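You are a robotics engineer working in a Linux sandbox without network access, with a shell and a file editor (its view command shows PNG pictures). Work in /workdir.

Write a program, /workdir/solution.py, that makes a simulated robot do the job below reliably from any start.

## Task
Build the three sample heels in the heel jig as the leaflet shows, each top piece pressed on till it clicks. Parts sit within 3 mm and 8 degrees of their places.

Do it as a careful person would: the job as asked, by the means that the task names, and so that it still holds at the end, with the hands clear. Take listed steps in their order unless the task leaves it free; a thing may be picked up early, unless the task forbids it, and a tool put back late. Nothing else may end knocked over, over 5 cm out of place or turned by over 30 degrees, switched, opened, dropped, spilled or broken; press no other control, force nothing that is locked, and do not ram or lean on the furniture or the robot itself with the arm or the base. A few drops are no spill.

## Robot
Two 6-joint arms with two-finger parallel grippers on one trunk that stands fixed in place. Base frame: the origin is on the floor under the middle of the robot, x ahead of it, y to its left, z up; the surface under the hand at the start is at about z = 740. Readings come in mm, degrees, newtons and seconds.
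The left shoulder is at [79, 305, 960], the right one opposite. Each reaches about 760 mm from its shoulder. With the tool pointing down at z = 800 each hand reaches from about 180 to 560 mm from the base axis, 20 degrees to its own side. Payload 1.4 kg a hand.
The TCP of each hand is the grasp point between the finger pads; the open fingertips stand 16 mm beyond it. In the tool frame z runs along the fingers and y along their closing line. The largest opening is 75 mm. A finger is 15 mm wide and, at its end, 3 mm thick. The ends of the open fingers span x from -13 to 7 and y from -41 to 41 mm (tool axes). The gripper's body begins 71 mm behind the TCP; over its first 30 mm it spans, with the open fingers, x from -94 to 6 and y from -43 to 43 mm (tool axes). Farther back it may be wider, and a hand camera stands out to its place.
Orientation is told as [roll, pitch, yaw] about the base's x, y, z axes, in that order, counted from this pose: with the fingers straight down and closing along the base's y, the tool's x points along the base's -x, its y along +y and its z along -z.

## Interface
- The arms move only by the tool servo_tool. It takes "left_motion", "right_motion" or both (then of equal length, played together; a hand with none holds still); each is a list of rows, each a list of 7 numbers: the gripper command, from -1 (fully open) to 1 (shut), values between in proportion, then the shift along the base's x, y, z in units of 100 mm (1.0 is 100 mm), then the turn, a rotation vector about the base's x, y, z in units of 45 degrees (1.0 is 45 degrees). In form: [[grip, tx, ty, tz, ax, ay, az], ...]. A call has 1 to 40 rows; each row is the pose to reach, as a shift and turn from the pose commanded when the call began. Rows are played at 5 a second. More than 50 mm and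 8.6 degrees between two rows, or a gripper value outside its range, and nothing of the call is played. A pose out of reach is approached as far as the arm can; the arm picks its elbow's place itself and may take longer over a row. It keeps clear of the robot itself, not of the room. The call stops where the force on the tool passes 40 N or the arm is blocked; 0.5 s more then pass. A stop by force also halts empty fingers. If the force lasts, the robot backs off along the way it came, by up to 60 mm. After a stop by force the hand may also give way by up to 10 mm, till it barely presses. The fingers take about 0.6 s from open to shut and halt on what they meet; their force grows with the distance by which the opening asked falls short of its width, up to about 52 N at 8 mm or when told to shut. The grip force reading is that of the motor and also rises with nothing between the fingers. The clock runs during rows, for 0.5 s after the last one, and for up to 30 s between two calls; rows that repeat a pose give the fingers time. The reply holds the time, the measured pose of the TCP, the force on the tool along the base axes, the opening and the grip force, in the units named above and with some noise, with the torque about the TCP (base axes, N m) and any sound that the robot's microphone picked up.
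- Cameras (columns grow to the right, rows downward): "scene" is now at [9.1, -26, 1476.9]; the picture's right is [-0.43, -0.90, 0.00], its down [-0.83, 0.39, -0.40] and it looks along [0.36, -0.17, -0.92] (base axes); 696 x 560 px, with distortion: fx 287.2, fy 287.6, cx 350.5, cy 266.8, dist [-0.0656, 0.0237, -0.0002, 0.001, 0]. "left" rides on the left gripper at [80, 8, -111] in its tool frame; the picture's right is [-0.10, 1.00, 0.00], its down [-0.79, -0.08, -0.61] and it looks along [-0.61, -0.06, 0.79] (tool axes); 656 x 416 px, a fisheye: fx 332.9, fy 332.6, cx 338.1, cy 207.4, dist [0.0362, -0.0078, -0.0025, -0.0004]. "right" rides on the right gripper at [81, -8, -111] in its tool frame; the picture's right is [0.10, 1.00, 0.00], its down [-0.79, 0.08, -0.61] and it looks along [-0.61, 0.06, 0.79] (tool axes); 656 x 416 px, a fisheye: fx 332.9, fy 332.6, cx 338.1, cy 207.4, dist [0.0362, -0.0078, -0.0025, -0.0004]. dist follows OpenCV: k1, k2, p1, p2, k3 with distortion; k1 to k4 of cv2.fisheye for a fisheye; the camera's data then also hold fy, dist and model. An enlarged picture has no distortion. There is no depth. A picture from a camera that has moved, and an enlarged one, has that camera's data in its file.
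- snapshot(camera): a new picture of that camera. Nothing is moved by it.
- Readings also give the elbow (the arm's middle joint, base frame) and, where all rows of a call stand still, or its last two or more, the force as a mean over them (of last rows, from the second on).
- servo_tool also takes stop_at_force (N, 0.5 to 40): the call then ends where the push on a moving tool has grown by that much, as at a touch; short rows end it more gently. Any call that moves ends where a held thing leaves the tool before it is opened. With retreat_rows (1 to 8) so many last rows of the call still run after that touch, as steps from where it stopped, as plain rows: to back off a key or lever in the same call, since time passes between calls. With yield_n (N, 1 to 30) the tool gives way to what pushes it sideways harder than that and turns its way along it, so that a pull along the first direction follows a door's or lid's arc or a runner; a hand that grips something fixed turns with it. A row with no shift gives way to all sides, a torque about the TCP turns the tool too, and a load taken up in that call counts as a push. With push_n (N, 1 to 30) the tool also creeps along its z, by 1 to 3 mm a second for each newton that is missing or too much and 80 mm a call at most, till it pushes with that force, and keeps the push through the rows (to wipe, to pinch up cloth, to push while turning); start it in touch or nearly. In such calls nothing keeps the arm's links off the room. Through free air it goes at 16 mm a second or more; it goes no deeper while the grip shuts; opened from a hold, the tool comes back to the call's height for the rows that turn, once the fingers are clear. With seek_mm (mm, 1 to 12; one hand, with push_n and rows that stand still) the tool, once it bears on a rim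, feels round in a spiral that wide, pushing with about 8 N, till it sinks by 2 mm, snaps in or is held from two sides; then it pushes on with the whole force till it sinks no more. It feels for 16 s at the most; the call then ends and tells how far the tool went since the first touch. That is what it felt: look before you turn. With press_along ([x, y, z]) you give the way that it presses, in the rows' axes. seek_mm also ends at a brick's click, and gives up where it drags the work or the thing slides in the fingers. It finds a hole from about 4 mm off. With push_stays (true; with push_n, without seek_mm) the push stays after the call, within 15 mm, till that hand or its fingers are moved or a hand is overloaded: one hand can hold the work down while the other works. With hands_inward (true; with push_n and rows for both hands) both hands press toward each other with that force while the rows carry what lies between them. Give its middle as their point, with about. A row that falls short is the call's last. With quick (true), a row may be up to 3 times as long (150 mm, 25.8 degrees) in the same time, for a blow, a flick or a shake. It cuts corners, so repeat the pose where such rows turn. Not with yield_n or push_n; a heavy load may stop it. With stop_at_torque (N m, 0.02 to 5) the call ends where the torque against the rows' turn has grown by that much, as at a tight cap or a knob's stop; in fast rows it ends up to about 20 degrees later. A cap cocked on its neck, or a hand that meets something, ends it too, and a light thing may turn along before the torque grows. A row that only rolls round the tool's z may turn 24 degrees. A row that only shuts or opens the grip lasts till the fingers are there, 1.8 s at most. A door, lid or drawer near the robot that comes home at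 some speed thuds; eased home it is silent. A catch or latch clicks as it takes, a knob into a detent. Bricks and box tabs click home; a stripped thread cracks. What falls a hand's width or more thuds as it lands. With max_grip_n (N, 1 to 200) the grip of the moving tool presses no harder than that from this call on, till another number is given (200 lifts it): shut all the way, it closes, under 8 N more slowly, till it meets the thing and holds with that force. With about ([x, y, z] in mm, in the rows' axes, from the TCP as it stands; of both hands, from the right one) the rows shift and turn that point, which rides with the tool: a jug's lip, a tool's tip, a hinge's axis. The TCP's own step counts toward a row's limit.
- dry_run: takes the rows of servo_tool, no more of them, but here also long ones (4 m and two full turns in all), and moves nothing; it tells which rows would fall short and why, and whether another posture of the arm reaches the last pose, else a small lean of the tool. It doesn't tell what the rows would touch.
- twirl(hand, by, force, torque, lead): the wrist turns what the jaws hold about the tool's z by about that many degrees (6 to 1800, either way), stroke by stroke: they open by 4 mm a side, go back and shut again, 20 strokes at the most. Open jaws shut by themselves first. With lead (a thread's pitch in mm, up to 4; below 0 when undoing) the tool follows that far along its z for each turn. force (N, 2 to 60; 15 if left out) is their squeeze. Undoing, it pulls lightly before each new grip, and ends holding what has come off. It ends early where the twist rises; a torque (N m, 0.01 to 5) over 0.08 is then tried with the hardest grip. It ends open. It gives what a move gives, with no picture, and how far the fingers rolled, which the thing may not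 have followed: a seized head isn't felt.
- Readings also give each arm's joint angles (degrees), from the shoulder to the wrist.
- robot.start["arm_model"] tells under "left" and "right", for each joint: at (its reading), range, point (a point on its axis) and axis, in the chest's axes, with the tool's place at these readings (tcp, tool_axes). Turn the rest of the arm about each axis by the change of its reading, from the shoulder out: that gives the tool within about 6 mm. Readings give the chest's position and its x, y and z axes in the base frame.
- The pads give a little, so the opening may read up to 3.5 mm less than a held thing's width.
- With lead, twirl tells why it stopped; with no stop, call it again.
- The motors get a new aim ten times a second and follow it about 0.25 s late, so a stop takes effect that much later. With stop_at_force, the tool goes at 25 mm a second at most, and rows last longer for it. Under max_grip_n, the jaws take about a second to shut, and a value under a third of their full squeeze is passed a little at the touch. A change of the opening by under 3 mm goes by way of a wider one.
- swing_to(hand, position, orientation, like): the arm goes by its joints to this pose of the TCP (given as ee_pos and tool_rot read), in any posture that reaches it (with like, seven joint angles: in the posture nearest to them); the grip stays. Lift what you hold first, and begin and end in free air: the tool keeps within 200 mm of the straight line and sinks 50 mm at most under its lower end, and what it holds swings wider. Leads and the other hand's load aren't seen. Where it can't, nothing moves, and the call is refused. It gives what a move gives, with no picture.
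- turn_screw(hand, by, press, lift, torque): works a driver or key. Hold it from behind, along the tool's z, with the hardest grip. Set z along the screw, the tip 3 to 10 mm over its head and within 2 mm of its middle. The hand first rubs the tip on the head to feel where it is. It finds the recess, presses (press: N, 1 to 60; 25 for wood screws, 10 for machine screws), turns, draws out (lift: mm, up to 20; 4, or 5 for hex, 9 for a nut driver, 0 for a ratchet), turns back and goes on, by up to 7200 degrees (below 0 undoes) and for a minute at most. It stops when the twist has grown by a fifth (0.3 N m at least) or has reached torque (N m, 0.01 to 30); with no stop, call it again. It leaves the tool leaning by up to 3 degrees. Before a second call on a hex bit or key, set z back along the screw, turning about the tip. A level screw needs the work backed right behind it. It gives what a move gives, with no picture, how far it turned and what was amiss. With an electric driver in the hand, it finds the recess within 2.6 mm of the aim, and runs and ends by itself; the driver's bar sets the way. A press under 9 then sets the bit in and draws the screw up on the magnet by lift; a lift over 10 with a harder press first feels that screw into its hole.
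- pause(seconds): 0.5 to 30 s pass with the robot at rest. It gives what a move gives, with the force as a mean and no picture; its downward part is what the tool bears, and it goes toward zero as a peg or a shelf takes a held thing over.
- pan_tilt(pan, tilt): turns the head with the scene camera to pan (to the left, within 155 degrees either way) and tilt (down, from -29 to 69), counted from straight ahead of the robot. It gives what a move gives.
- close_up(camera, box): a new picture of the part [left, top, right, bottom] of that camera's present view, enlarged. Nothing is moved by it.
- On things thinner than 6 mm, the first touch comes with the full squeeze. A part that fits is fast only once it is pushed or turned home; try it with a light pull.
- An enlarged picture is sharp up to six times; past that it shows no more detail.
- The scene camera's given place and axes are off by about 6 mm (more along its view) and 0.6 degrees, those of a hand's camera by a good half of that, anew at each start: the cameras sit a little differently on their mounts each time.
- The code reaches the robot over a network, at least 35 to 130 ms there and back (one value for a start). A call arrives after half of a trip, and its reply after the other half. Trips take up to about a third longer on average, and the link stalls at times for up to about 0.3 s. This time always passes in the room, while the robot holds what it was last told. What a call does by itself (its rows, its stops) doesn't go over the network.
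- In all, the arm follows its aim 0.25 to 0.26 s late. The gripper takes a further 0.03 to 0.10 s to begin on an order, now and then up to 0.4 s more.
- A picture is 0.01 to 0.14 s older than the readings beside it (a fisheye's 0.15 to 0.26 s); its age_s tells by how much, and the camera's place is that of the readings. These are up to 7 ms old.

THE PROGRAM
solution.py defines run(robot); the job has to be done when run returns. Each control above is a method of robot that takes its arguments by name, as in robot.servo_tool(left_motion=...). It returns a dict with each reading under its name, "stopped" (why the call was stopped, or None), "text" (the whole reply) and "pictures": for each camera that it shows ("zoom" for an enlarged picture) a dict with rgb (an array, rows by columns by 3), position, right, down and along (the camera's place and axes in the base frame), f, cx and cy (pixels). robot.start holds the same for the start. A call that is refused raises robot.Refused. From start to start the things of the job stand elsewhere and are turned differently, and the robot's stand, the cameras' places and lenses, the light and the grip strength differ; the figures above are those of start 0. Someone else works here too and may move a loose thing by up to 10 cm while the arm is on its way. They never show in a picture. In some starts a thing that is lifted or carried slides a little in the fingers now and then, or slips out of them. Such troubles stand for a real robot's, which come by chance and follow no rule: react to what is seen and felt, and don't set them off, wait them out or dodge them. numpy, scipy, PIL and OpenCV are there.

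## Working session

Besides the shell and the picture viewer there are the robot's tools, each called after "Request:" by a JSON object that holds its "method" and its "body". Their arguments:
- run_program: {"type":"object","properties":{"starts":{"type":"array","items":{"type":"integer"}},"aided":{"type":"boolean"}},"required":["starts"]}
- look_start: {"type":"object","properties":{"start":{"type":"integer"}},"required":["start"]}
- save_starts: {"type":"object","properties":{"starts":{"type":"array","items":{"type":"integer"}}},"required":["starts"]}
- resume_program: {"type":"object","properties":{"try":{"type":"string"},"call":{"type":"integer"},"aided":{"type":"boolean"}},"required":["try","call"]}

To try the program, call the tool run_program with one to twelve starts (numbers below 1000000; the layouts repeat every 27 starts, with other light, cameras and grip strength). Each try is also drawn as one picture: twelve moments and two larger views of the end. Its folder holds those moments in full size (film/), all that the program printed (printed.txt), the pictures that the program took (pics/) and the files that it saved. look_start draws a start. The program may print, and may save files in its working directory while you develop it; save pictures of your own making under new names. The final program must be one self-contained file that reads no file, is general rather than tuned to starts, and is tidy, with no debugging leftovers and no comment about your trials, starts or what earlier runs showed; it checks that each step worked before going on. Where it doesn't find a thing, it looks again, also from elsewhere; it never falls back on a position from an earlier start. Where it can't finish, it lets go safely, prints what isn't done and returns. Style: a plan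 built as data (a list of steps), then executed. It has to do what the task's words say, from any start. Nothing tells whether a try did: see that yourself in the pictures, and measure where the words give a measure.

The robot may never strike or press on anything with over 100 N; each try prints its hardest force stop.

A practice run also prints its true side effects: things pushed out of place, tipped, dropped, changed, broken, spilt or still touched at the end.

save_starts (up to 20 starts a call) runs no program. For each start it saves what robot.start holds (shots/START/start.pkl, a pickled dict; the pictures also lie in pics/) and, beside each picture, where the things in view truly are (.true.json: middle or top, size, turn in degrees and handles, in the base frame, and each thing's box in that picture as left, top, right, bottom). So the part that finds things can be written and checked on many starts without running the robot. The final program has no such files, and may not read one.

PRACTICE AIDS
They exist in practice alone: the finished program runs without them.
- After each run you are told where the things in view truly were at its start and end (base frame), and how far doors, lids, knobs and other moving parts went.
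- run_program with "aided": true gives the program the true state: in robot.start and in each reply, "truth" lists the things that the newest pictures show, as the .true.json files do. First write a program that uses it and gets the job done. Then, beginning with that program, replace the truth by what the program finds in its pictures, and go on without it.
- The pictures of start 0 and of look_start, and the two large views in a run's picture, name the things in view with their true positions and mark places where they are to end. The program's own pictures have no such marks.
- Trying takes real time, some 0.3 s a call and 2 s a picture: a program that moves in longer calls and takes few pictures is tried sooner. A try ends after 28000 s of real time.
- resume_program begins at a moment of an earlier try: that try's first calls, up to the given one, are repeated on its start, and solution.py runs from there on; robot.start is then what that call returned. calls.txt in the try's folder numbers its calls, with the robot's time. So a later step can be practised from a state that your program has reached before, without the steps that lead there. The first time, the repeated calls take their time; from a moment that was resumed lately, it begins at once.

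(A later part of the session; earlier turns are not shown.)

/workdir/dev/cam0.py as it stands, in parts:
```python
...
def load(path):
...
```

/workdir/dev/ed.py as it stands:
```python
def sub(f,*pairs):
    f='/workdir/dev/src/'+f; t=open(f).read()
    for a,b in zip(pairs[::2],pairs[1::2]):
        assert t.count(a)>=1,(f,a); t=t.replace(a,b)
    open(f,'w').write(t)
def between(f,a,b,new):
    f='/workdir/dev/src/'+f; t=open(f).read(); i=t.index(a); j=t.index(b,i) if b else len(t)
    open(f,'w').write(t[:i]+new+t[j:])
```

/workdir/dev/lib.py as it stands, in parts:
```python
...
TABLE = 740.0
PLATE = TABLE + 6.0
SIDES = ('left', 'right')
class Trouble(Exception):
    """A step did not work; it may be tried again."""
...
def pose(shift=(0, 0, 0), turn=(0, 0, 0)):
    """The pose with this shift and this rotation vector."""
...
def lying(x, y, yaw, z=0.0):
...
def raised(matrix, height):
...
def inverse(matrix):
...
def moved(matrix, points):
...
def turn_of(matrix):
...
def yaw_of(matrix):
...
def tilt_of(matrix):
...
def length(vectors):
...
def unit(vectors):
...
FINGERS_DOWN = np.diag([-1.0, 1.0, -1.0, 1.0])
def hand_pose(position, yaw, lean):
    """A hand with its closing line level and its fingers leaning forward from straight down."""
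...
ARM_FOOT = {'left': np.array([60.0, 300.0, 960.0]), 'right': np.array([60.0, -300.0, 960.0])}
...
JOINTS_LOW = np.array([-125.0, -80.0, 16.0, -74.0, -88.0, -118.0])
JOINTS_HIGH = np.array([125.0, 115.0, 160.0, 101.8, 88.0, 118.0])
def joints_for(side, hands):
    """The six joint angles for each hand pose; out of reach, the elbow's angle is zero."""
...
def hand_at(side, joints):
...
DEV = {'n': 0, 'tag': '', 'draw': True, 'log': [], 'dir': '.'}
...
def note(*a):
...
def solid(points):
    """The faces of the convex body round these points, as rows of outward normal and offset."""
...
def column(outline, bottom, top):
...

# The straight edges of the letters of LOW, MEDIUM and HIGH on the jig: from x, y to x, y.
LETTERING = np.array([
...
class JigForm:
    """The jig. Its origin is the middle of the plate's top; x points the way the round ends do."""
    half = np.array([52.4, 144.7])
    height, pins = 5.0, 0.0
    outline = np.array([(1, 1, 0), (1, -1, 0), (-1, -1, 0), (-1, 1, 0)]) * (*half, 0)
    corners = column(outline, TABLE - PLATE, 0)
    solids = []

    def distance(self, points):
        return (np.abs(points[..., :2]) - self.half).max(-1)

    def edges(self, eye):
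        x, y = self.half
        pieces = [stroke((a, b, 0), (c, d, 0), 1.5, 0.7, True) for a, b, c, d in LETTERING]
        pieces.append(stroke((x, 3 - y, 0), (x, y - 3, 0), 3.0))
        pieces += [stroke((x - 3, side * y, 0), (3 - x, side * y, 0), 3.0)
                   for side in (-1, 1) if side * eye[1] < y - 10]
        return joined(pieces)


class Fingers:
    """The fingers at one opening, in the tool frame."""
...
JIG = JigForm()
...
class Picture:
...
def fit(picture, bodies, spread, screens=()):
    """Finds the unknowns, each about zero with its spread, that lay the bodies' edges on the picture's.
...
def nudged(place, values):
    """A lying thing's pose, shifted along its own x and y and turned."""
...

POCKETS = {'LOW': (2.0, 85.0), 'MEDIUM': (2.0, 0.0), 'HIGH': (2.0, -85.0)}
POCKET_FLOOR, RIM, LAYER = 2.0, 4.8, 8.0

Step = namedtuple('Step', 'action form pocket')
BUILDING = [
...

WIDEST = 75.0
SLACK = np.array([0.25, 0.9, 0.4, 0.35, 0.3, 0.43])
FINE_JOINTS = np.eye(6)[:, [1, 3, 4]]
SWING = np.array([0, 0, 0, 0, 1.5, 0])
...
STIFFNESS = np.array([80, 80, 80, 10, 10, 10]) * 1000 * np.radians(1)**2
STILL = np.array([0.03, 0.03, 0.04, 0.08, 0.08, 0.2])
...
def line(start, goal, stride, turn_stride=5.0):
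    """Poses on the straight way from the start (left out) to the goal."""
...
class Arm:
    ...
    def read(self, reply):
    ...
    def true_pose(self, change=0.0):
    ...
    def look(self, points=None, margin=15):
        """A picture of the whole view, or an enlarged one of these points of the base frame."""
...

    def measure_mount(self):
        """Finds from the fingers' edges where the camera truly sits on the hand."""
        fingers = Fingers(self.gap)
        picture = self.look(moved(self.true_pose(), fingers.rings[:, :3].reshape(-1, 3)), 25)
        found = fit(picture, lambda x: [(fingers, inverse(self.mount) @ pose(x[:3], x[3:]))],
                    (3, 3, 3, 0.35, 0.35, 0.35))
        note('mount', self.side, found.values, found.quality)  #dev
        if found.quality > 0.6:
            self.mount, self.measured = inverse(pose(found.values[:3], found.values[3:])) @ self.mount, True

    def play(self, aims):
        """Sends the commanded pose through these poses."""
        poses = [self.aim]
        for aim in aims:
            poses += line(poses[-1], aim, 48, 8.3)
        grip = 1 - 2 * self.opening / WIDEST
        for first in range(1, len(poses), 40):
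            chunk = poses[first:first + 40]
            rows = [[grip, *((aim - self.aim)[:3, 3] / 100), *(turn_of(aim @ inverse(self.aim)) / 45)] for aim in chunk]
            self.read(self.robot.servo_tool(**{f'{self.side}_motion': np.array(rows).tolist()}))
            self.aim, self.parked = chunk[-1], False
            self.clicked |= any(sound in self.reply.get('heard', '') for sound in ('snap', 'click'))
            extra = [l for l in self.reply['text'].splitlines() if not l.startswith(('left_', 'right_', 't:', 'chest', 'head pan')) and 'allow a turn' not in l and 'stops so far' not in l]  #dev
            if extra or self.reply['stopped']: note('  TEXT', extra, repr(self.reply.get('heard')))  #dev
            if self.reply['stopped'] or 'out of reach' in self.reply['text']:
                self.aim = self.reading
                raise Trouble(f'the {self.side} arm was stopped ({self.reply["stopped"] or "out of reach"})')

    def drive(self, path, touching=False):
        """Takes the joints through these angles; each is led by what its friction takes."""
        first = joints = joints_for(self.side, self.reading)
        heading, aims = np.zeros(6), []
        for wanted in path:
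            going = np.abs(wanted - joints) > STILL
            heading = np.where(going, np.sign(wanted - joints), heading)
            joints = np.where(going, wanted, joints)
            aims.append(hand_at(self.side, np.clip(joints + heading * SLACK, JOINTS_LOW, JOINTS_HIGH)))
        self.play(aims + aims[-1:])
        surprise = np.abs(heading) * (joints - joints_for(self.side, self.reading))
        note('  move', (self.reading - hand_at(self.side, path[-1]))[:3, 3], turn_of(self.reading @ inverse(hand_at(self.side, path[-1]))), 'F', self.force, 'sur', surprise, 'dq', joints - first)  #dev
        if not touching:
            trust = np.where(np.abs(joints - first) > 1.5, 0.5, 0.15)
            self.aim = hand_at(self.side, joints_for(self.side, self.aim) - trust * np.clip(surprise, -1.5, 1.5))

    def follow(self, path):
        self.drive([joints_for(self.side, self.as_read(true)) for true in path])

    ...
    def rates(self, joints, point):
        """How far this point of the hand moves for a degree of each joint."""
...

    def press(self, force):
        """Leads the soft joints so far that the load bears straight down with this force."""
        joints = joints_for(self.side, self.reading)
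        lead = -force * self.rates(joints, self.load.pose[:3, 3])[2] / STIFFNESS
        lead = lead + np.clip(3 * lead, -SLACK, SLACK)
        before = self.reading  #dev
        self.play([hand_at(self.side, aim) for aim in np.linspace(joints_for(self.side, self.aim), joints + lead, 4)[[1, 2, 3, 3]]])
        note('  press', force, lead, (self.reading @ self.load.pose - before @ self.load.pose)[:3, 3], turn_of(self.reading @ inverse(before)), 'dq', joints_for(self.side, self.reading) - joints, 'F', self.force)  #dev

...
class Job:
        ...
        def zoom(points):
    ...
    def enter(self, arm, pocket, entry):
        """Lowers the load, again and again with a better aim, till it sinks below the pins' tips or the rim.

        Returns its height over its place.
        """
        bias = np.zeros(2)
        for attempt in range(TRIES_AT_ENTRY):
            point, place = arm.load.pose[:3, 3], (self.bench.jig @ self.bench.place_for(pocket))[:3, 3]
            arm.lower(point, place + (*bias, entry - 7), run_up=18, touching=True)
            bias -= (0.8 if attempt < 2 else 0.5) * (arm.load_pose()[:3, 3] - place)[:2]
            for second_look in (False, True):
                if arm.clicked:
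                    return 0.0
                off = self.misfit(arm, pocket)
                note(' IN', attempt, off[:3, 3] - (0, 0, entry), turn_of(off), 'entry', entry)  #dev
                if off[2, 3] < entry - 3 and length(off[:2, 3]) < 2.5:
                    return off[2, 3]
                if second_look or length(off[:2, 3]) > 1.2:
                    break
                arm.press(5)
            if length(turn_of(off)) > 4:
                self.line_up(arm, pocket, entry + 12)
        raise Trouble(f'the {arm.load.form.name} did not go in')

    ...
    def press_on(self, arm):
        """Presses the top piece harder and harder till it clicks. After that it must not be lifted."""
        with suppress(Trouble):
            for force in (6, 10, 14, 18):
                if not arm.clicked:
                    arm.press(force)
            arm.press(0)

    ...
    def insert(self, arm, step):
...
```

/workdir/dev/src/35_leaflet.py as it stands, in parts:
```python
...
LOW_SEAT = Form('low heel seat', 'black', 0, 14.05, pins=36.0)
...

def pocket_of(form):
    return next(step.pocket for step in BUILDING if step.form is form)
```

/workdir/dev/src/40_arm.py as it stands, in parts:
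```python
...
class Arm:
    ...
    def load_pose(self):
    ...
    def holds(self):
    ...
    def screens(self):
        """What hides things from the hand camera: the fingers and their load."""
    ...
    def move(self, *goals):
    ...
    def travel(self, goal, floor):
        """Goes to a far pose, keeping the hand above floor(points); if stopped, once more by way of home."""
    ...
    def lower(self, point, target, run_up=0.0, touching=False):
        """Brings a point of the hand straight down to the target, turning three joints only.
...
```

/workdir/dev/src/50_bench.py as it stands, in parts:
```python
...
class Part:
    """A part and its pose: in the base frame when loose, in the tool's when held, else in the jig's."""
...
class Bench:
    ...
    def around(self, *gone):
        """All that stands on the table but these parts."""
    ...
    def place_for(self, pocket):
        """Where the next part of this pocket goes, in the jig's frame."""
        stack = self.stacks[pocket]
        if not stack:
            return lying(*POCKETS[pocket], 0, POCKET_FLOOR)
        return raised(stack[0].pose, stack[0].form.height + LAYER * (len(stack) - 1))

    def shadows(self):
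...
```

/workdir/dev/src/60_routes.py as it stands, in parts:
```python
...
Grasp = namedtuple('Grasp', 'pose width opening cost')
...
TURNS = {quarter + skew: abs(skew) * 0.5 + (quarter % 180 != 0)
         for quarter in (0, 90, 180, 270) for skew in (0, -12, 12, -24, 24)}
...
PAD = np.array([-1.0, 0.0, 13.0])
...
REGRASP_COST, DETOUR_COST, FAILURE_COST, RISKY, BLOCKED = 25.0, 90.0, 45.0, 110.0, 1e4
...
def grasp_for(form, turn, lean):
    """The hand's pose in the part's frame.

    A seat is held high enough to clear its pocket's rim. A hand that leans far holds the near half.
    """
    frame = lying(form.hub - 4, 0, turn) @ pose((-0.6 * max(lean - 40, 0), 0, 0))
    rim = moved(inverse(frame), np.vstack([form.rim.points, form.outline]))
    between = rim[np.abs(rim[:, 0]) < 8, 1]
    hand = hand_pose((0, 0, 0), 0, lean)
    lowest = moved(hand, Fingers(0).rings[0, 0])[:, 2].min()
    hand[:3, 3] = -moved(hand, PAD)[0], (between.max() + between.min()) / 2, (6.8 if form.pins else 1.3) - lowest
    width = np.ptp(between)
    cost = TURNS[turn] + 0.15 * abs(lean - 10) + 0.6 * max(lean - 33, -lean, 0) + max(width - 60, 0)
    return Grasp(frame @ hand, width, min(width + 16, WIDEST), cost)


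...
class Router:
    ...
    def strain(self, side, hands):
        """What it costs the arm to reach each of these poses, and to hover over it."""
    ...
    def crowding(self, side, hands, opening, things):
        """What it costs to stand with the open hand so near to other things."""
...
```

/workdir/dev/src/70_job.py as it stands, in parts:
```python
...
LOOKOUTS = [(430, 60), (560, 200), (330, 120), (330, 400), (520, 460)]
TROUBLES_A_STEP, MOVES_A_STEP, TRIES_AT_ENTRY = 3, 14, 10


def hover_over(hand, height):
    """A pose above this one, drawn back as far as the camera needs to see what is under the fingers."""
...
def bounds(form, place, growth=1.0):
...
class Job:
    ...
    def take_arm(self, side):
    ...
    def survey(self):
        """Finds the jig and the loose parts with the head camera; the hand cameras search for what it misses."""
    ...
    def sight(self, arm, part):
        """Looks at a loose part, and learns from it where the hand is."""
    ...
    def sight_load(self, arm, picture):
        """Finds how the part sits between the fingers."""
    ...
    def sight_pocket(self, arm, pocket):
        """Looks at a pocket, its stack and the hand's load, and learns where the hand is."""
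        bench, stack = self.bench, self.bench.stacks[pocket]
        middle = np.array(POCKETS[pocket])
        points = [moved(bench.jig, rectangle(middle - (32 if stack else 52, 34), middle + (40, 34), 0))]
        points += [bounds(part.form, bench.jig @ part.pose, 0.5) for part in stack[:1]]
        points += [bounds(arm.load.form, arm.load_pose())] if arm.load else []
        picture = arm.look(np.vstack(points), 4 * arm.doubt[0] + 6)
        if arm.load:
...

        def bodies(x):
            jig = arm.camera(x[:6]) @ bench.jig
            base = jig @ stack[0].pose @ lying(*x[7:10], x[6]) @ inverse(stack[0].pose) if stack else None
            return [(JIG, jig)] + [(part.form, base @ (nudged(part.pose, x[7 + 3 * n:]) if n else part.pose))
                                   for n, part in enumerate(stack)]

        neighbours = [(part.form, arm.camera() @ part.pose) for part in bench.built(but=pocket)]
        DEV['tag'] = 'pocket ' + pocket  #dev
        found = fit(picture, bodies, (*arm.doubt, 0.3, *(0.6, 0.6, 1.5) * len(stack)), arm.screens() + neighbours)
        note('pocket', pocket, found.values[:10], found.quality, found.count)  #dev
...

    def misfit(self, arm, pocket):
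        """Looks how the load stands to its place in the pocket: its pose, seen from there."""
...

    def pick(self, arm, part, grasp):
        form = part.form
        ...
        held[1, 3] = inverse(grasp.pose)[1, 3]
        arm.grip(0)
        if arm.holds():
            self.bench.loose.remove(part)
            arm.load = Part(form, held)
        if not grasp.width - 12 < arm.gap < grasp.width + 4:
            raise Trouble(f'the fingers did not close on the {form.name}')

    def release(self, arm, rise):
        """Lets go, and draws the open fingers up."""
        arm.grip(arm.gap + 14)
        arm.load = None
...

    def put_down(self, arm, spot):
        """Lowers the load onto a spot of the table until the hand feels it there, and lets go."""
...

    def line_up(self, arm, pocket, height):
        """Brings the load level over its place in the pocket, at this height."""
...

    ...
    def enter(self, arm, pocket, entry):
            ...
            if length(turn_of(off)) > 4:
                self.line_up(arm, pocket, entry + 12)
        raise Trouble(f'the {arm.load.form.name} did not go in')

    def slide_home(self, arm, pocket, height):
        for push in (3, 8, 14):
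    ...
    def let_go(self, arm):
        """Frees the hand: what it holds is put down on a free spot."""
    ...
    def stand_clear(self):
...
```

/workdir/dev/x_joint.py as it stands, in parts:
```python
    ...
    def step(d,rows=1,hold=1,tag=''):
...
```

```bash
cd /workdir/dev; cat > /tmp/e.py <<'E'
import sys; sys.path.insert(0,'/workdir/dev')
from ed import *
# jig hides the foot of a seat
sub('35_leaflet.py', """POCKETS = {'LOW': (2.0, 85.0), 'MEDIUM': (2.0, 0.0), 'HIGH': (2.0, -85.0)}
POCKET_FLOOR, RIM, LAYER = 2.0, 4.8, 8.0

""", "")
sub('20_models.py', """# The straight edges of the letters""", """POCKETS = {'LOW': (2.2, 85.0), 'MEDIUM': (2.2, 0.0), 'HIGH': (2.2, -85.0)}
POCKET_FLOOR, RIM, LAYER = 1.6, 4.8, 8.0
# The straight edges of the letters""",
"""    corners = column(outline, TABLE - PLATE, 0)
    solids = []
""", """    corners = column(outline, TABLE - PLATE, 0)
    solids = [(solid(list(product((x - 28, x + 39), (y - 32, y + 32), (0, RIM)))), 0.0) for x, y in POCKETS.values()]
""")
between('40_arm.py', "    def measure_mount", "    def drive", '''    def measure_mount(self):
        """Finds from the fingers' edges where the camera truly sits on the hand."""
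        fingers = Fingers(self.gap)
        picture = self.look(moved(self.true_pose(), fingers.rings[:, :3].reshape(-1, 3)), 25)
        for depth in (0, 4, -4, 8, -8):
            guess = inverse(self.mount) @ pose(depth * self.mount[:3, 2])
            found = fit(picture, lambda x: [(fingers, guess @ pose(x[:3], x[3:]))], (3, 3, 3, 0.35, 0.35, 0.35))
            note('mount', self.side, depth, found.values, found.quality)  #dev
            if found.quality > 0.87:
                self.mount, self.measured = inverse(guess @ pose(found.values[:3], found.values[3:])), True
                return

    def play(self, aims, **options):
        """Sends the commanded pose through these poses."""
        poses = [self.aim]
        for aim in aims:
            poses += line(poses[-1], aim, 48, 8.3)
        grip = 1 - 2 * self.opening / WIDEST
        for first in range(1, len(poses), 40):
            chunk = poses[first:first + 40]
            rows = [[grip, *((aim - self.aim)[:3, 3] / 100), *(turn_of(aim @ inverse(self.aim)) / 45)] for aim in chunk]
            self.read(self.robot.servo_tool(**{f'{self.side}_motion': np.array(rows).tolist()}, **options))
            self.aim, self.parked = chunk[-1], False
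            self.clicked |= any(sound in self.reply.get('heard', '') for sound in ('snap', 'click'))
            extra = [l for l in self.reply['text'].splitlines() if not l.startswith(('left_', 'right_', 't:', 'chest', 'head pan')) and 'allow a turn' not in l and 'stops so far' not in l]  #dev
            if extra or self.reply['stopped']: note('  TEXT', extra, repr(self.reply.get('heard')))  #dev
            if self.reply['stopped']:
                self.aim = self.reading
                raise Trouble(f'the {self.side} arm was stopped ({self.reply["stopped"].split(";")[0]})')
            if 'out of reach' in self.reply['text']:
                self.settle()
                raise Trouble(f'the {self.side} arm fell short of a pose')

    def settle(self):
        """Makes the commanded pose the measured one again."""
        self.aim, now = self.reading, {name: self.reply[f'{self.side}_{name}'] for name in POSTURE}
        with suppress(self.robot.Refused):
            self.read(self.robot.swing_to(hand=self.side, position=now['ee_pos'], orientation=now['tool_rot'],
                                          like=now['joint angles']))

''')
sub('40_arm.py', "WIDEST = 75.0\n", "WIDEST = 75.0\nPOSTURE = ('ee_pos', 'tool_rot', 'joint angles')\n")
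between('40_arm.py', "    def drive", "    def follow", '''    def drive(self, path, touching=False):
        """Takes the joints through these angles; each is led by what its friction takes."""
        first = joints = joints_for(self.side, self.reading)
        heading, aims = np.zeros(6), []
        for wanted in path:
            going = np.abs(wanted - joints) > STILL
            heading = np.where(going, np.sign(wanted - joints), heading)
            joints = np.where(going, wanted, joints)
            aims.append(hand_at(self.side, np.clip(joints + heading * SLACK, JOINTS_LOW, JOINTS_HIGH)))
        self.play(aims + aims[-1:])
        surprise = np.abs(heading) * (joints - joints_for(self.side, self.reading))
        note('  move', (self.reading - hand_at(self.side, path[-1]))[:3, 3], turn_of(self.reading @ inverse(hand_at(self.side, path[-1]))), 'F', self.force, 'sur', surprise, 'dq', joints - first)  #dev
        if not touching:
            trust = np.where(np.abs(joints - first) > 1.5, 0.5, 0.15)
            self.aim = hand_at(self.side, joints_for(self.side, self.aim) - trust * np.clip(surprise, -1.5, 1.5))

''')
between('40_arm.py', "    def press", None, '''    def leading(self, joints, point, force):
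        """The pose to command so that this point of the hand bears straight down with this force."""
        lead = -force * self.rates(joints, point)[2] / STIFFNESS
        return hand_at(self.side, np.clip(joints + lead + np.clip(3 * lead, -SLACK, SLACK), JOINTS_LOW, JOINTS_HIGH))

    def press(self, point, force):
        aim = self.leading(joints_for(self.side, self.reading), point, force)
        ends = joints_for(self.side, np.array([self.aim, aim]))
        before = self.reading  #dev
        self.play([hand_at(self.side, joints) for joints in np.linspace(*ends, 4)[[1, 2, 3, 3]]])
        note('  press', force, moved(self.reading, point) - moved(before, point), turn_of(self.reading @ inverse(before)), 'F', self.force)  #dev

    def wipe(self, point, force, shift):
        """Draws a point of the hand along by this shift, while it bears down with this force."""
        path = line(self.reading, pose(shift) @ self.reading, 4)
        self.press(point, force)
        self.play([self.leading(joints_for(self.side, hand), point, force) for hand in path + path[-1:]])
        note('  wipe', force, (self.reading - path[-1])[:3, 3], 'F', self.force)  #dev
        self.press(point, 0)

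    def grip(self, opening, force=200):
        self.opening = min(opening, WIDEST)
        self.play([self.aim] * 3, max_grip_n=force)
        note('  grip', opening, force, self.gap, self.reply[self.side + '_grip_force'])  #dev
''')
sub('70_job.py', "arm.press(5)", "arm.press(arm.load.pose[:3, 3], 5)", "arm.press(force)", "arm.press(arm.load.pose[:3, 3], force)", "arm.press(0)", "arm.press(arm.load.pose[:3, 3], 0)")
E
python3 /tmp/e.py; python3 build.py; python3 - <<'E'
import pickle
st=pickle.load(open('/workdir/shots/4/start.pkl','rb')); print(list(st.keys()))
E
cat > /tmp/m.py <<'E'
import json,glob,sys,pickle
sys.path.insert(0,'/workdir/dev')
from lib import *
from PIL import Image
DEV['draw']=False; DEV['dir']='/tmp'
def P(d):
    m=pose(d['position']); l,_,r=np.linalg.svd(np.column_stack([d['right'],d['down'],d['along']])); m[:3,:3]=l@r; return m
st=pickle.load(open('/workdir/shots/4/start.pkl','rb'))
rd=pose(st['left_ee_pos']); rd[:3,:3]=Rotation.from_euler('xyz',st['left_tool_rot'],degrees=True).as_matrix(); rd=rd@FINGERS_DOWN
mount=inverse(rd)@P(st['pictures']['left'])
fs=sorted(glob.glob('/workdir/runs/019_start4/pics/*zoom.json'))
f=fs[7]; print(f)
d=json.load(open(f)); d['rgb']=np.array(Image.open(f[:-4]+'png').convert('RGB')); picture=Picture(d)
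fingers=Fingers(75.0)
for depth in (0,4,-4,8,-8):
    guess = inverse(mount) @ pose(depth * mount[:3, 2])
    found = fit(picture, lambda x: [(fingers, guess @ pose(x[:3], x[3:]))], (3, 3, 3, 0.35, 0.35, 0.35))
    print(depth, found, (mount@guess@pose(found.values[:3],found.values[3:]))[:3,3])
E
python3 /tmp/m.py
```

```text
1496 lines
['stopped', 'text', 't', 'left_ee_pos', 'left_tool_rot', 'left_ft_force', 'left_wrist_torque', 'left_finger_gap', 'left_grip_force', 'left_joint angles', 'left_elbow', 'right_ee_pos', 'right_tool_rot', 'right_ft_force', 'right_wrist_torque', 'right_finger_gap', 'right_grip_force', 'right_joint angles', 'right_elbow', 'chest position', 'chest axes', 'head pan, tilt', 'pictures', 'arm_model']
/workdir/runs/019_start4/pics/021_zoom.json
0 Fit(values=array([ 3.14, -0.66,  1.14, -0.01,  0.  ,  0.12]), quality=np.float64(0.6956521739130435), count=92) [ 3.14 -0.66  1.14]
4 Fit(values=array([ 4.03,  0.19,  1.09, -0.08, -0.04,  0.18]), quality=np.float64(0.6739130434782609), count=92) [ 1.59 -0.04  4.26]
-4 Fit(values=array([ 5.3 , -2.74, -4.69,  0.13, -0.08, -0.02]), quality=np.float64(1.0), count=92) [ 7.74 -2.51 -7.86]
8 Fit(values=array([ 4.94, -7.57,  0.59,  0.14,  0.19, -0.21]), quality=np.float64(0.6521739130434783), count=92) [ 0.06 -8.03  6.91]
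-8 Fit(values=array([ 2.87, -2.97, -1.54,  0.13, -0.07, -0.02]), quality=np.float64(1.0), count=92) [ 7.74 -2.51 -7.87]
```

```bash
cd /workdir/dev; cat > /tmp/e.py <<'E'
import sys; sys.path.insert(0,'/workdir/dev')
from ed import *
sub('40_arm.py', "(0, 4, -4, 8, -8)", "(0, 4, -4, 8, -8, 12, -12)")
sub('70_job.py', """            base = jig @ stack[0].pose @ lying(*x[7:10], x[6]) @ inverse(stack[0].pose) if stack else None
            return [(JIG, jig)] + [(part.form, base @ (nudged(part.pose, x[7 + 3 * n:]) if n else part.pose))
                                   for n, part in enumerate(stack)]
""", """            seat = nudged(jig @ lying(*middle, 0, POCKET_FLOOR + x[6]), x[7:10])
            return [(JIG, jig)] + [(part.form, nudged(seat @ layer(n), x[7 + 3 * n:]) if n else seat)
                                   for n, part in enumerate(stack)]
""", """(*arm.doubt, 0.3, *(0.6, 0.6, 1.5) * len(stack)), arm.screens() + neighbours)""",
"""(*arm.doubt, *SEAT_PLAY, *LIFT_PLAY * len(stack[1:])), arm.screens() + neighbours)""",
"""TROUBLES_A_STEP, MOVES_A_STEP, TRIES_AT_ENTRY = 3, 14, 10
""", """TROUBLES_A_STEP, MOVES_A_STEP, TRIES_AT_ENTRY = 3, 14, 12
# The play of a seat in its pocket (z, x, y, yaw) and of a lift on its pins (x, y, yaw).
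SEAT_PLAY, LIFT_PLAY = (0.25, 0.7, 0.7, 1.0), (0.3, 0.3, 1.5)
# How far above a held part's bottom the fingertips have to be for it to go into its place.
LOWEST_TIPS = {'seat': 2.0, 'thread': -2.5, 'cap': -0.3}
# Where a part's place may truly be, from where it is seen.
AIMS = np.array(list(product(np.arange(-4, 4.1, 0.25), np.arange(-2.5, 2.6, 0.25))))
GENTLE_GRIP = 14
""")
sub('35_leaflet.py', "def pocket_of", '''def layer(number):
    """The pose of the first, second or a later part on a seat, in the seat's frame."""
    return pose((0, 0, LOW_SEAT.height + LAYER * (number - 1)))


def pocket_of''')
sub('50_bench.py', """        if not stack:
            return lying(*POCKETS[pocket], 0, POCKET_FLOOR)
        return raised(stack[0].pose, stack[0].form.height + LAYER * (len(stack) - 1))
""", """        return stack[0].pose @ layer(len(stack)) if stack else lying(*POCKETS[pocket], 0, POCKET_FLOOR)
""")
between('70_job.py', "    def pick(", "    def release", '''    def approach(self, arm, part, grasp):
        """Brings the open fingers close over their places on a loose part."""
        form = part.form
        arm.opening = grasp.opening
        arm.travel(hover_over(part.pose @ grasp.pose, max(55, form.top + 30)), self.bench.floor)
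        if not arm.measured:
            arm.measure_mount()
        self.sight(arm, part)
        heights = (form.top + 22, form.height + 8)
        for _ in range(4):
            arm.move(*(raised(part.pose @ grasp.pose, height) for height in heights))
            self.sight(arm, part)
            miss = (inverse(part.pose @ grasp.pose) @ raised(arm.true_pose(), -heights[-1]))[:3, 3]
            if abs(miss[1]) < min(3.5, (grasp.opening - grasp.width) / 4) and length(miss) < 6:
                return
            heights = heights[-1:]

    def pick(self, arm, part, grasp):
        form = part.form
        self.approach(arm, part, grasp)
        target = moved(part.pose @ grasp.pose, PAD)
        for _ in range(3):
            arm.lower(PAD, target)
            miss = moved(arm.true_pose(), PAD) - target
            if miss[2] < 1.2:
                break
        note(' DOWN', miss)  #dev
        if miss[2] > 3.5:
            raise Trouble(f'the fingers did not get down to the {form.name}')
        held = inverse(arm.true_pose()) @ part.pose
        held[1, 3] = inverse(grasp.pose)[1, 3]
        arm.grip(0, GENTLE_GRIP)
        if arm.holds():
            self.bench.loose.remove(part)
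            arm.load = Part(form, held)
        if not grasp.width - 12 < arm.gap < grasp.width + 4:
            raise Trouble(f'the fingers did not close on the {form.name}')

''')
between('70_job.py', "    def line_up(", "    def slide_home", '''    def line_up(self, arm, step, height):
        """Brings the load level over its place in the pocket, at this height."""
        def goal(rise):
            return raised(self.bench.jig @ self.bench.place_for(step.pocket), rise) @ inverse(arm.load.pose)

        arm.travel(hover_over(goal(height), 16), self.bench.floor)
        self.sight_pocket(arm, step.pocket)
        tips = moved(inverse(arm.load.pose), Fingers(arm.gap).rings[:, 0].reshape(-1, 3))
        note(' TIPS', tips[:, 2].min(), tips.mean(0))  #dev
        if tips[:, 2].min() < LOWEST_TIPS[step.action]:
            raise Trouble(f'the {step.form.name} is held too low')
        for _ in range(4):
            arm.move(goal(height))
            off = self.misfit(arm, step.pocket)
            note(' OFF', off[:3, 3] - (0, 0, height), turn_of(off))  #dev
            if length(off[:2, 3]) < 5 and length(turn_of(off)) < 1.5:
                return

    def enter(self, arm, step, entry):
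        """Lowers the load, again and again with a better aim, till it sinks below the pins' tips or the rim.

        Returns its height over its place.
        """
        odds, bias = (1 + length(AIMS / (0.8, 0.5))**2)**-2, np.zeros(2)
        for attempt in range(TRIES_AT_ENTRY):
            wish = AIMS[odds.argmax()]
            target = (self.bench.jig @ self.bench.place_for(step.pocket) @ (*wish, entry - 7, 1))[:3]
            arm.lower(arm.load.pose[:3, 3], target + (*bias, 0), run_up=18, touching=True)
            bias -= (0.8 if attempt < 2 else 0.5) * (arm.load_pose()[:3, 3] - target)[:2]
            for pressed in (False, True):
                if arm.clicked:
                    return 0.0
                off = self.misfit(arm, step.pocket)
                note(' IN', attempt, off[:3, 3] - (0, 0, entry), turn_of(off), 'wish', wish)  #dev
                if off[2, 3] < entry - 3 and length(off[:2, 3]) < 3.5:
                    return off[2, 3]
                if pressed or length(off[:2, 3] - wish) > 1.4:
                    break
                arm.press(arm.load.pose[:3, 3], 5)
            odds *= 1 - 0.85 * pressed * np.exp(-length(AIMS - off[:2, 3])**2)
            if length(turn_of(off)) > 4:
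                self.line_up(arm, step, entry + 12)
        raise Trouble(f'the {step.form.name} did not go in')

''')
sub('70_job.py', """        self.line_up(arm, pocket, entry + 12)
        arm.clicked = False
        height = self.enter(arm, pocket, entry)
""", """        arm.grip(0)
        self.line_up(arm, step, entry + 12)
        arm.clicked = False
        height = self.enter(arm, step, entry)
""", """                    arm.press(arm.load.pose[:3, 3], force)
            arm.press(arm.load.pose[:3, 3], 0)
""", """                    arm.press(arm.load.pose[:3, 3], force)
""", """        \"\"\"Lets go, and draws the open fingers up.\"\"\"
""", """        \"\"\"Stops pressing, lets go, and draws the open fingers up.\"\"\"
        arm.press(PAD, 0)
""")
sub('60_routes.py', "(6.8 if form.pins else 1.3)", "(7.3 if form.pins else 1.3)")
E
python3 /tmp/e.py
cat > x_drag.py <<'E'
TIP = np.array([4.0, 0.0, 16.0])
def run(robot):
    job = Job(robot); job.survey(); b = job.bench
    def far(p): return min(length(p.pose[:2, 3] - ARM_FOOT[s][:2]) for s in SIDES)
    for n, force in enumerate((3, 5, 8, 3, 2)):
        part = max(b.loose, key=far)
        side = min(SIDES, key=lambda s: length(part.pose[:2, 3] - ARM_FOOT[s][:2]))
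        out = part.pose[:2, 3] - ARM_FOOT[side][:2]; yaw = np.degrees(np.arctan2(out[1], out[0]))
        form = part.form
        frame = lying(2, 0, yaw - yaw_of(part.pose))
        best = None
        for lean in (25, 35, 40, 45, 49):
            hand = hand_pose((0, 0, 0), 0, lean)
            hand[:3, 3] = np.array((-16 if form.pins else -9, 0, form.height)) - moved(hand, TIP)
            g = Grasp(frame @ hand, 0, 14, 0)
            c = job.router.strain(side, part.pose @ g.pose) + job.router.crowding(side, part.pose @ g.pose, 14, b.around(part)) + 0.3 * lean
            if best is None or c < best[0]: best = c, g, lean
        note('== DRAG', form.name, part.pose[:2, 3], yaw_of(part.pose), side, best[0], best[2], force)
        if best[0] > BLOCKED: b.loose.remove(part); continue
        g = best[1]; arm = job.take_arm(side); before = part.pose.copy()
        try:
            job.approach(arm, part, g)
            arm.lower(TIP, moved(part.pose @ g.pose, TIP) - (0, 0, 4), touching=True)
            note(' TOUCH', moved(inverse(part.pose @ frame) @ arm.true_pose(), TIP))
            arm.look()
            start = arm.true_pose()
            arm.wipe(TIP, force, (*(-60 * unit(out)), 0))
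            note(' WENT', (arm.true_pose() - start)[:3, 3])
            arm.look()
            arm.move(raised(arm.true_pose(), 40))
        except Trouble as t:
            note('!! TROUBLE', str(t))
        job.survey()
        now = min((p for p in b.loose if p.form is form), key=lambda p: length((p.pose - before)[:2, 3]))
        note(' MOVED', (now.pose - before)[:2, 3], yaw_of(now.pose) - yaw_of(before))
    job.stand_clear()
E
cat > x_pinch.py <<'E'
def run(robot):
    global GENTLE_GRIP
    job = Job(robot); job.survey(); b = job.bench
    rng = np.random.default_rng(int(b.jig[0, 3] * 100))
    for n in range(16):
        GENTLE_GRIP = (14, 200)[n % 2]
        options = []
        for part in b.loose:
            if part.form.pins: continue
            turns = [t for t in TURNS if abs(abs(t % 180) - 90) < 30]
            options += [(part, r) for r in job.router.holds(part.form, part.pose, turns, b.around(part)) if r.cost < 60 and tilt_of(r.grasp.pose @ FINGERS_DOWN) > 38]
        part, r = options[rng.integers(len(options))]
        arm = job.take_arm(r.side); spot = part.pose.copy()
        note('== PINCH', part.form.name, r.side, yaw_of(r.grasp.pose @ FINGERS_DOWN), tilt_of(r.grasp.pose @ FINGERS_DOWN), 'N', GENTLE_GRIP, 'w', r.grasp.width)
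        try:
            job.pick(arm, part, r.grasp)
            arm.move(raised(arm.true_pose(), 30))
            was = arm.load.pose
            job.sight_load(arm, arm.look(bounds(arm.load.form, arm.load_pose()), 25))
            note(' HELD', (inverse(was) @ arm.load.pose)[:3, 3], turn_of(inverse(was) @ arm.load.pose), arm.gap)
            job.put_down(arm, spot)
        except Trouble as t:
            note('!! TROUBLE', str(t))
            job.let_go(arm); job.survey()
            now = min((p for p in b.loose if p.form is part.form), key=lambda p: length((p.pose - spot)[:2, 3]))
            note(' MOVED', (now.pose - spot)[:2, 3], yaw_of(now.pose) - yaw_of(spot))
    job.stand_clear()
E
python3 build.py x_drag.py
```

```text
1553 lines
```

Request:
{"method": "run_program", "body": {"starts": [0,4,9]}}

```text
start 0: the program ran to its end; ended at 208 s after 124 calls; force stops 0; side effects: none; picture: runs/020_start0/film.png
truly, at the start (base frame, mm): low heel seat middle [531.0, 195.0, 758.0], turned 51.0 degrees; large lift middle [631.0, 140.0, 744.0], turned 71.0 degrees; middling lift middle [439.0, 197.0, 744.0], turned -88.0 degrees; medium heel seat middle [541.0, -383.0, 762.0], turned -55.0 degrees; large lift middle [369.0, -203.0, 744.0], turned 147.0 degrees; middling lift middle [304.0, 116.0, 744.0], turned -118.0 degrees; small lift middle [383.0, 0.0, 744.0], turned -119.0 degrees; high heel seat middle [639.0, -245.0, 766.0], turned 31.0 degrees; large lift middle [390.0, -95.0, 744.0], turned -26.0 degrees; middling lift middle [418.0, -529.0, 744.0], turned 153.0 degrees; small lift middle [352.0, -365.0, 744.0], turned 44.0 degrees; tiny lift middle [615.0, -110.0, 744.0], turned -4.0 degrees; top piece middle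 [703.0, -410.0, 744.0], turned -44.0 degrees; top piece middle [686.0, -76.0, 744.0], turned -23.0 degrees; top piece middle [547.0, 85.0, 744.0], turned 113.0 degrees
truly, at the end (base frame, mm): low heel seat middle [531.0, 195.0, 758.0], turned 51.0 degrees; large lift middle [631.0, 140.0, 744.0], turned 71.0 degrees; middling lift middle [439.0, 197.0, 744.0], turned -88.0 degrees; medium heel seat middle [541.0, -383.0, 762.0], turned -55.0 degrees; large lift middle [369.0, -203.0, 744.0], turned 147.0 degrees; middling lift middle [304.0, 116.0, 744.0], turned -118.0 degrees; small lift middle [383.0, 0.0, 744.0], turned -119.0 degrees; high heel seat middle [639.0, -245.0, 766.0], turned 31.0 degrees; large lift middle [390.0, -95.0, 744.0], turned -26.0 degrees; middling lift middle [418.0, -529.0, 744.0], turned 153.0 degrees; small lift middle [352.0, -365.0, 744.0], turned 44.0 degrees; tiny lift middle [597.0, -116.0, 744.0], turned -5.0 degrees; top piece middle [703.0, -410.0, 744.0], turned -44.0 degrees; top piece middle [686.0, -77.0, 744.0], turned -24.0 degrees; top piece middle [547.0, 85.0, 744.0], turned 113.0 degrees

start 4: the program ran to its end; ended at 87 s after 60 calls; force stops 0; side effects: none; picture: runs/020_start4/film.png
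truly, at the start (base frame, mm): low heel seat middle [390.0, 447.0, 758.0], turned 156.0 degrees; large lift middle [384.0, -77.0, 744.0], turned -163.0 degrees; middling lift middle [546.0, 158.0, 744.0], turned 156.0 degrees; medium heel seat middle [567.0, -509.0, 762.0], turned 130.0 degrees; large lift middle [550.0, -363.0, 744.0], turned 73.0 degrees; middling lift middle [635.0, 190.0, 744.0], turned -41.0 degrees; small lift middle [403.0, 77.0, 744.0], turned -54.0 degrees; high heel seat middle [643.0, -142.0, 766.0], turned 93.0 degrees; large lift middle [305.0, 156.0, 744.0], turned -59.0 degrees; middling lift middle [749.0, -304.0, 744.0], turned -147.0 degrees; small lift middle [566.0, -255.0, 744.0], turned -167.0 degrees; tiny lift middle [466.0, 268.0, 744.0], turned -172.0 degrees; top piece middle [371.0, -356.0, 744.0], turned 129.0 degrees; top piece middle [430.0, -257.0, 744.0], turned -48.0 degrees; top piece middle [371.0, 294.0, 744.0], turned 121.0 degrees
truly, at the end (base frame, mm): low heel seat middle [390.0, 447.0, 758.0], turned 156.0 degrees; large lift middle [384.0, -77.0, 744.0], turned -163.0 degrees; middling lift middle [546.0, 158.0, 744.0], turned 156.0 degrees; medium heel seat middle [567.0, -509.0, 762.0], turned 130.0 degrees; large lift middle [550.0, -363.0, 744.0], turned 73.0 degrees; middling lift middle [590.0, 199.0, 744.0], turned -42.0 degrees; small lift middle [403.0, 77.0, 744.0], turned -54.0 degrees; high heel seat middle [598.0, -154.0, 766.0], turned 93.0 degrees; large lift middle [305.0, 156.0, 744.0], turned -59.0 degrees; middling lift middle [749.0, -304.0, 744.0], turned -147.0 degrees; small lift middle [566.0, -255.0, 744.0], turned -167.0 degrees; tiny lift middle [466.0, 268.0, 744.0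], turned -172.0 degrees; top piece middle [371.0, -356.0, 744.0], turned 129.0 degrees; top piece middle [430.0, -257.0, 744.0], turned -48.0 degrees; top piece middle [371.0, 294.0, 744.0], turned 121.0 degrees

start 9: the program ran to its end; ended at 203 s after 129 calls; force stops 1, the hardest at 40 N; side effects: none; picture: runs/020_start9/film.png
truly, at the start (base frame, mm): low heel seat middle [421.0, 108.0, 758.0], turned -168.0 degrees; large lift middle [719.0, 187.0, 744.0], turned -68.0 degrees; middling lift middle [332.0, 303.0, 744.0], turned -19.0 degrees; medium heel seat middle [346.0, -107.0, 762.0], turned -140.0 degrees; large lift middle [643.0, -89.0, 744.0], turned 79.0 degrees; middling lift middle [329.0, 208.0, 744.0], turned 127.0 degrees; small lift middle [618.0, 276.0, 744.0], turned 152.0 degrees; high heel seat middle [531.0, -606.0, 766.0], turned -165.0 degrees; large lift middle [330.0, 119.0, 744.0], turned -115.0 degrees; middling lift middle [462.0, -512.0, 744.0], turned -79.0 degrees; small lift middle [570.0, -475.0, 744.0], turned 131.0 degrees; tiny lift middle [597.0, 364.0, 744.0], turned -89.0 degrees; top piece middle [472.0, -346.0, 744.0], turned -20.0 degrees; top piece middle [629.0, -270.0, 744.0], turned 130.0 degrees; top piece middle [545.0, 170.0, 744.0], turned -112.0 degrees
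truly, at the end (base frame, mm): low heel seat middle [421.0, 108.0, 758.0], turned -168.0 degrees; large lift middle [707.0, 183.0, 744.0], turned -86.0 degrees; middling lift middle [332.0, 303.0, 744.0], turned -19.0 degrees; medium heel seat middle [346.0, -107.0, 762.0], turned -140.0 degrees; large lift middle [643.0, -89.0, 744.0], turned 79.0 degrees; middling lift middle [329.0, 208.0, 744.0], turned 127.0 degrees; small lift middle [618.0, 276.0, 744.0], turned 152.0 degrees; high heel seat middle [531.0, -606.0, 766.0], turned -165.0 degrees; large lift middle [330.0, 119.0, 744.0], turned -115.0 degrees; middling lift middle [462.0, -512.0, 744.0], turned -79.0 degrees; small lift middle [570.0, -475.0, 744.0], turned 131.0 degrees; tiny lift middle [597.0, 364.0, 744.0], turned -89.0 degrees; top piece middle [472.0, -346.0, 744.0], turned -20.0 degrees; top piece middle [629.0, -270.0, 744.0], turned 130.0 degrees; top piece middle [545.0, 170.0, 744.0], turned -112.0 degrees
```

```bash
cd /workdir/runs; for s in 0 4 9; do echo "-- $s"; grep -E 'DRAG|TOUCH|WENT|MOVED|wipe|press|TROUBLE|mount' 020_start$s/notes.txt | sed -E 's/ +/ /g' | cut -c1-150; done
```

```text
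-- 0
[7] == DRAG grey top piece [686.77 -76.92] 67.77 right 17.95 45 3
[8] mount right 0 [-1.64 -0.09 0.38 -0.16 0.01 -0.03] 0.97
[10] TOUCH [-6.38 0.56 9.58]
[10] press 3 [ 0.12 0.05 -1.33] [-0.03 0.03 0.12] F [0.8 0.9 4.2]
[10] wipe 3 [ 3.36 0.86 -9.43] F [6.1 2.5 1.5]
[10] press 0 [0.95 0.21 1.03] [ 0.05 -0.19 0. ] F [-4.1 -1.5 1.5]
[10] WENT [-52.27 -19.06 -8.43]
[16] MOVED [-0.03 0.05] 0.04
[16] == DRAG grey top piece [686.75 -76.87] 67.81 right 17.94 45 5
[19] TOUCH [-6.74 0.24 9.34]
[19] press 5 [-0.77 -0.38 -2.7 ] [-0.28 0.67 -0.07] F [1.4 0. 6. ]
[19] wipe 5 [ 4.21 -0.78 -10.38] F [6.1 2.3 1.5]
[19] press 0 [1.16 1.13 2.45] [ 0.07 -0.29 0.1 ] F [-4.2 -2.4 0.7]
[19] WENT [-51.22 -19.81 -7.98]
[25] MOVED [-0.07 -0.96] -1.88
[25] == DRAG grey top piece [686.68 -77.83] 65.93 right 17.78 45 8
[27] TOUCH [-6.56 0.61 9.29]
[27] press 8 [-1.43 -0.17 -4.25] [-0.03 0.43 0.14] F [3.2 1.1 9.2]
[27] wipe 8 [ 4.03 0.46 -12.18] F [7.3 3.3 3.3]
[27] press 0 [2.67 0.68 4.24] [ 0.33 -0.74 0.05] F [-0.1 1.4 0.8]
[27] WENT [-50.02 -18.99 -8.08]
[33] MOVED [ 0. -0.05] -0.07
[33] == DRAG grey top piece [686.68 -77.88] 65.86 right 17.77 45 3
[35] TOUCH [-7.48 -0.77 9.71]
[35] press 3 [-0.26 -0.07 -1.03] [-0.07 0.04 -0.1 ] F [ 1.5 -0.1 3.2]
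[35] wipe 3 [ 1.79 -0.5 -9.32] F [5.6 1.4 1.6]
[35] press 0 [-0.27 0.29 1.71] [-0.04 -0.11 0.02] F [ 1.2 0.5 -1.9]
[35] WENT [-55.06 -20.24 -7.62]
[41] MOVED [-0.05 0.01] -0.10
[41] == DRAG grey top piece [686.63 -77.86] 65.76 right 17.75 45 2
[43] TOUCH [-6.18 0.28 9.62]
[43] press 2 [-0.01 0.06 -0.21] [ 0.12 -0.01 0.09] F [1.2 1.3 2.1]
[43] wipe 2 [ 2.55 1.27 -8.72] F [ 5.4 2.7 -1. ]
[43] press 0 [0.67 0.12 0.75] [ 0.08 -0.29 0. ] F [ 0.6 1. -0.1]
[43] WENT [-53.41 -18.68 -8.02]
[49] MOVED [ 0.06 -0.01] 0.15
-- 4
[7] == DRAG middling lift [ 760.41 -297.51] -57.20 right 10007.50 25 3
[7] == DRAG high heel seat [ 663.34 -139.18] -176.82 right 12.00 40 5
[8] mount right 0 [ 3.09 -0.16 -3.15 0.29 -0.12 -0.31] 0.91
[10] TOUCH [-12.95 0.65 15.12]
[10] press 5 [-0.56 -1.07 -1.65] [-0.21 0.14 -0.19] F [1.3 0.4 6.9]
[10] wipe 5 [ 8.54 3.56 -1.42] F [4.7 2.1 5.7]
[10] press 0 [0.73 0.37 2.79] [ 0.27 -0.55 0.04] F [-1.5 -0.8 0.2]
[10] WENT [-48.83 -11.59 1.28]
[16] MOVED [-44.79 -12.38] 0.11
[16] == DRAG middling lift [ 760.2 -297.44] -57.17 right 10007.50 25 8
[16] == DRAG middling lift [646.37 188.41] 48.36 left 10.50 35 3
[17] mount left 0 [ 7.47 -2.53 -6.76 0.5 -0.16 0.24] 0.92
[19] TOUCH [-5.5 1.63 8.4 ]
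[19] press 3 [-0.1 -0.02 -1.46] [0.08 0.16 0.06] F [-1.1 0. 4.8]
[19] wipe 3 [ 8.88 -0.76 -0.94] F [ 4.7 -0.4 3.2]
[19] press 0 [0.7 1.1 1.55] [-0.05 -0.4 0.1 ] F [-2.5 0.3 1. ]
[19] WENT [-49.46 11.55 0.56]
[25] MOVED [-45.51 8.79] -0.88
[25] == DRAG middling lift [ 760.14 -297.41] -57.29 right 10007.50 25 2
-- 9
[7] == DRAG large lift [704.57 175.54] 22.37 left 14.70 49 3
[8] mount left 0 [-0.99 -0.91 0.21 0.23 -0.04 0.32] 1.00
[11] TOUCH [-7.56 -0.81 6.14]
[11] press 3 [ 0.74 -0.14 -1.08] [ 0.04 -0.07 0.12] F [ 5. -0.4 3.2]
[11] wipe 3 [ 2.03 -1.34 -8.59] F [ 5.6 -2.2 -0.1]
[11] press 0 [ 0.87 -0.8 1.35] [ 0.01 -0.31 -0.02] F [-2.3 0.8 -0.6]
[11] WENT [-56.08 9.23 -7.29]
[17] MOVED [ 0.01 -0.43] -0.33
[17] == DRAG large lift [704.58 175.11] 22.04 left 14.70 49 5
[20] TOUCH [-6.13 0.05 8.13]
[20] press 5 [-0.34 0.19 -2.77] [-0.01 0.17 0.03] F [-4. 0.4 6.6]
[20] !! TROUBLE the left arm was stopped (stopped in row 10 (left hand): the force on the tool passed its limit at 40 N (the readings are from after t
[26] MOVED [-0.65 -0.52] -1.09
[26] == DRAG large lift [703.93 174.58] 20.95 left 14.70 49 8
[29] TOUCH [-6.95 -0.79 7.86]
[29] press 8 [-1.18 -0.1 -5.08] [0.21 0.31 0.08] F [-2.5 0.3 10. ]
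[29] wipe 8 [ 1.58 -1.34 -11.81] F [ 8.8 -0.9 3.4]
[29] press 0 [2.25 0.25 3.93] [-0.13 -0.69 -0.1 ] F [-4.3 1.1 0. ]
[29] WENT [-55.22 10.43 -8.01]
[35] MOVED [-14.16 -0.14] -16.61
[35] == DRAG large lift [689.78 174.44] 4.33 left 13.50 45 3
[38] TOUCH [-7. -0.45 7.48]
[38] press 3 [-0.58 0.75 -1.28] [0.08 0.14 0.14] F [-0.4 -0.5 4.4]
[38] wipe 3 [ 3.89 -1.12 -8.85] F [ 6.9 -1.5 0.7]
[38] press 0 [ 0.64 -0.14 2.23] [-0.1 -0.18 -0.07] F [-4.1 0.2 0.5]
[38] WENT [-54.35 10.51 -6.65]
[44] MOVED [-0.05 -0. ] -0.03
[44] == DRAG large lift [689.73 174.44] 4.30 left 13.50 45 2
[47] TOUCH [-6.71 -0.63 8.14]
[47] press 2 [ 0.29 0.16 -0.36] [ 0.03 0.09 -0. ] F [-0.3 -0.1 4.1]
[47] wipe 2 [ 3.66 -1.58 -7.95] F [ 5.3 -1.5 -0.3]
[47] press 0 [ 0.45 -0.01 0.93] [-0.04 -0.2 0. ] F [-2.6 -0.3 0.4]
[47] WENT [-54.78 10.15 -7.05]
[53] MOVED [ 3.23 -0.56] 0.01
```

```bash
cd /workdir/dev; python3 build.py x_pinch.py
```

```text
1544 lines
```

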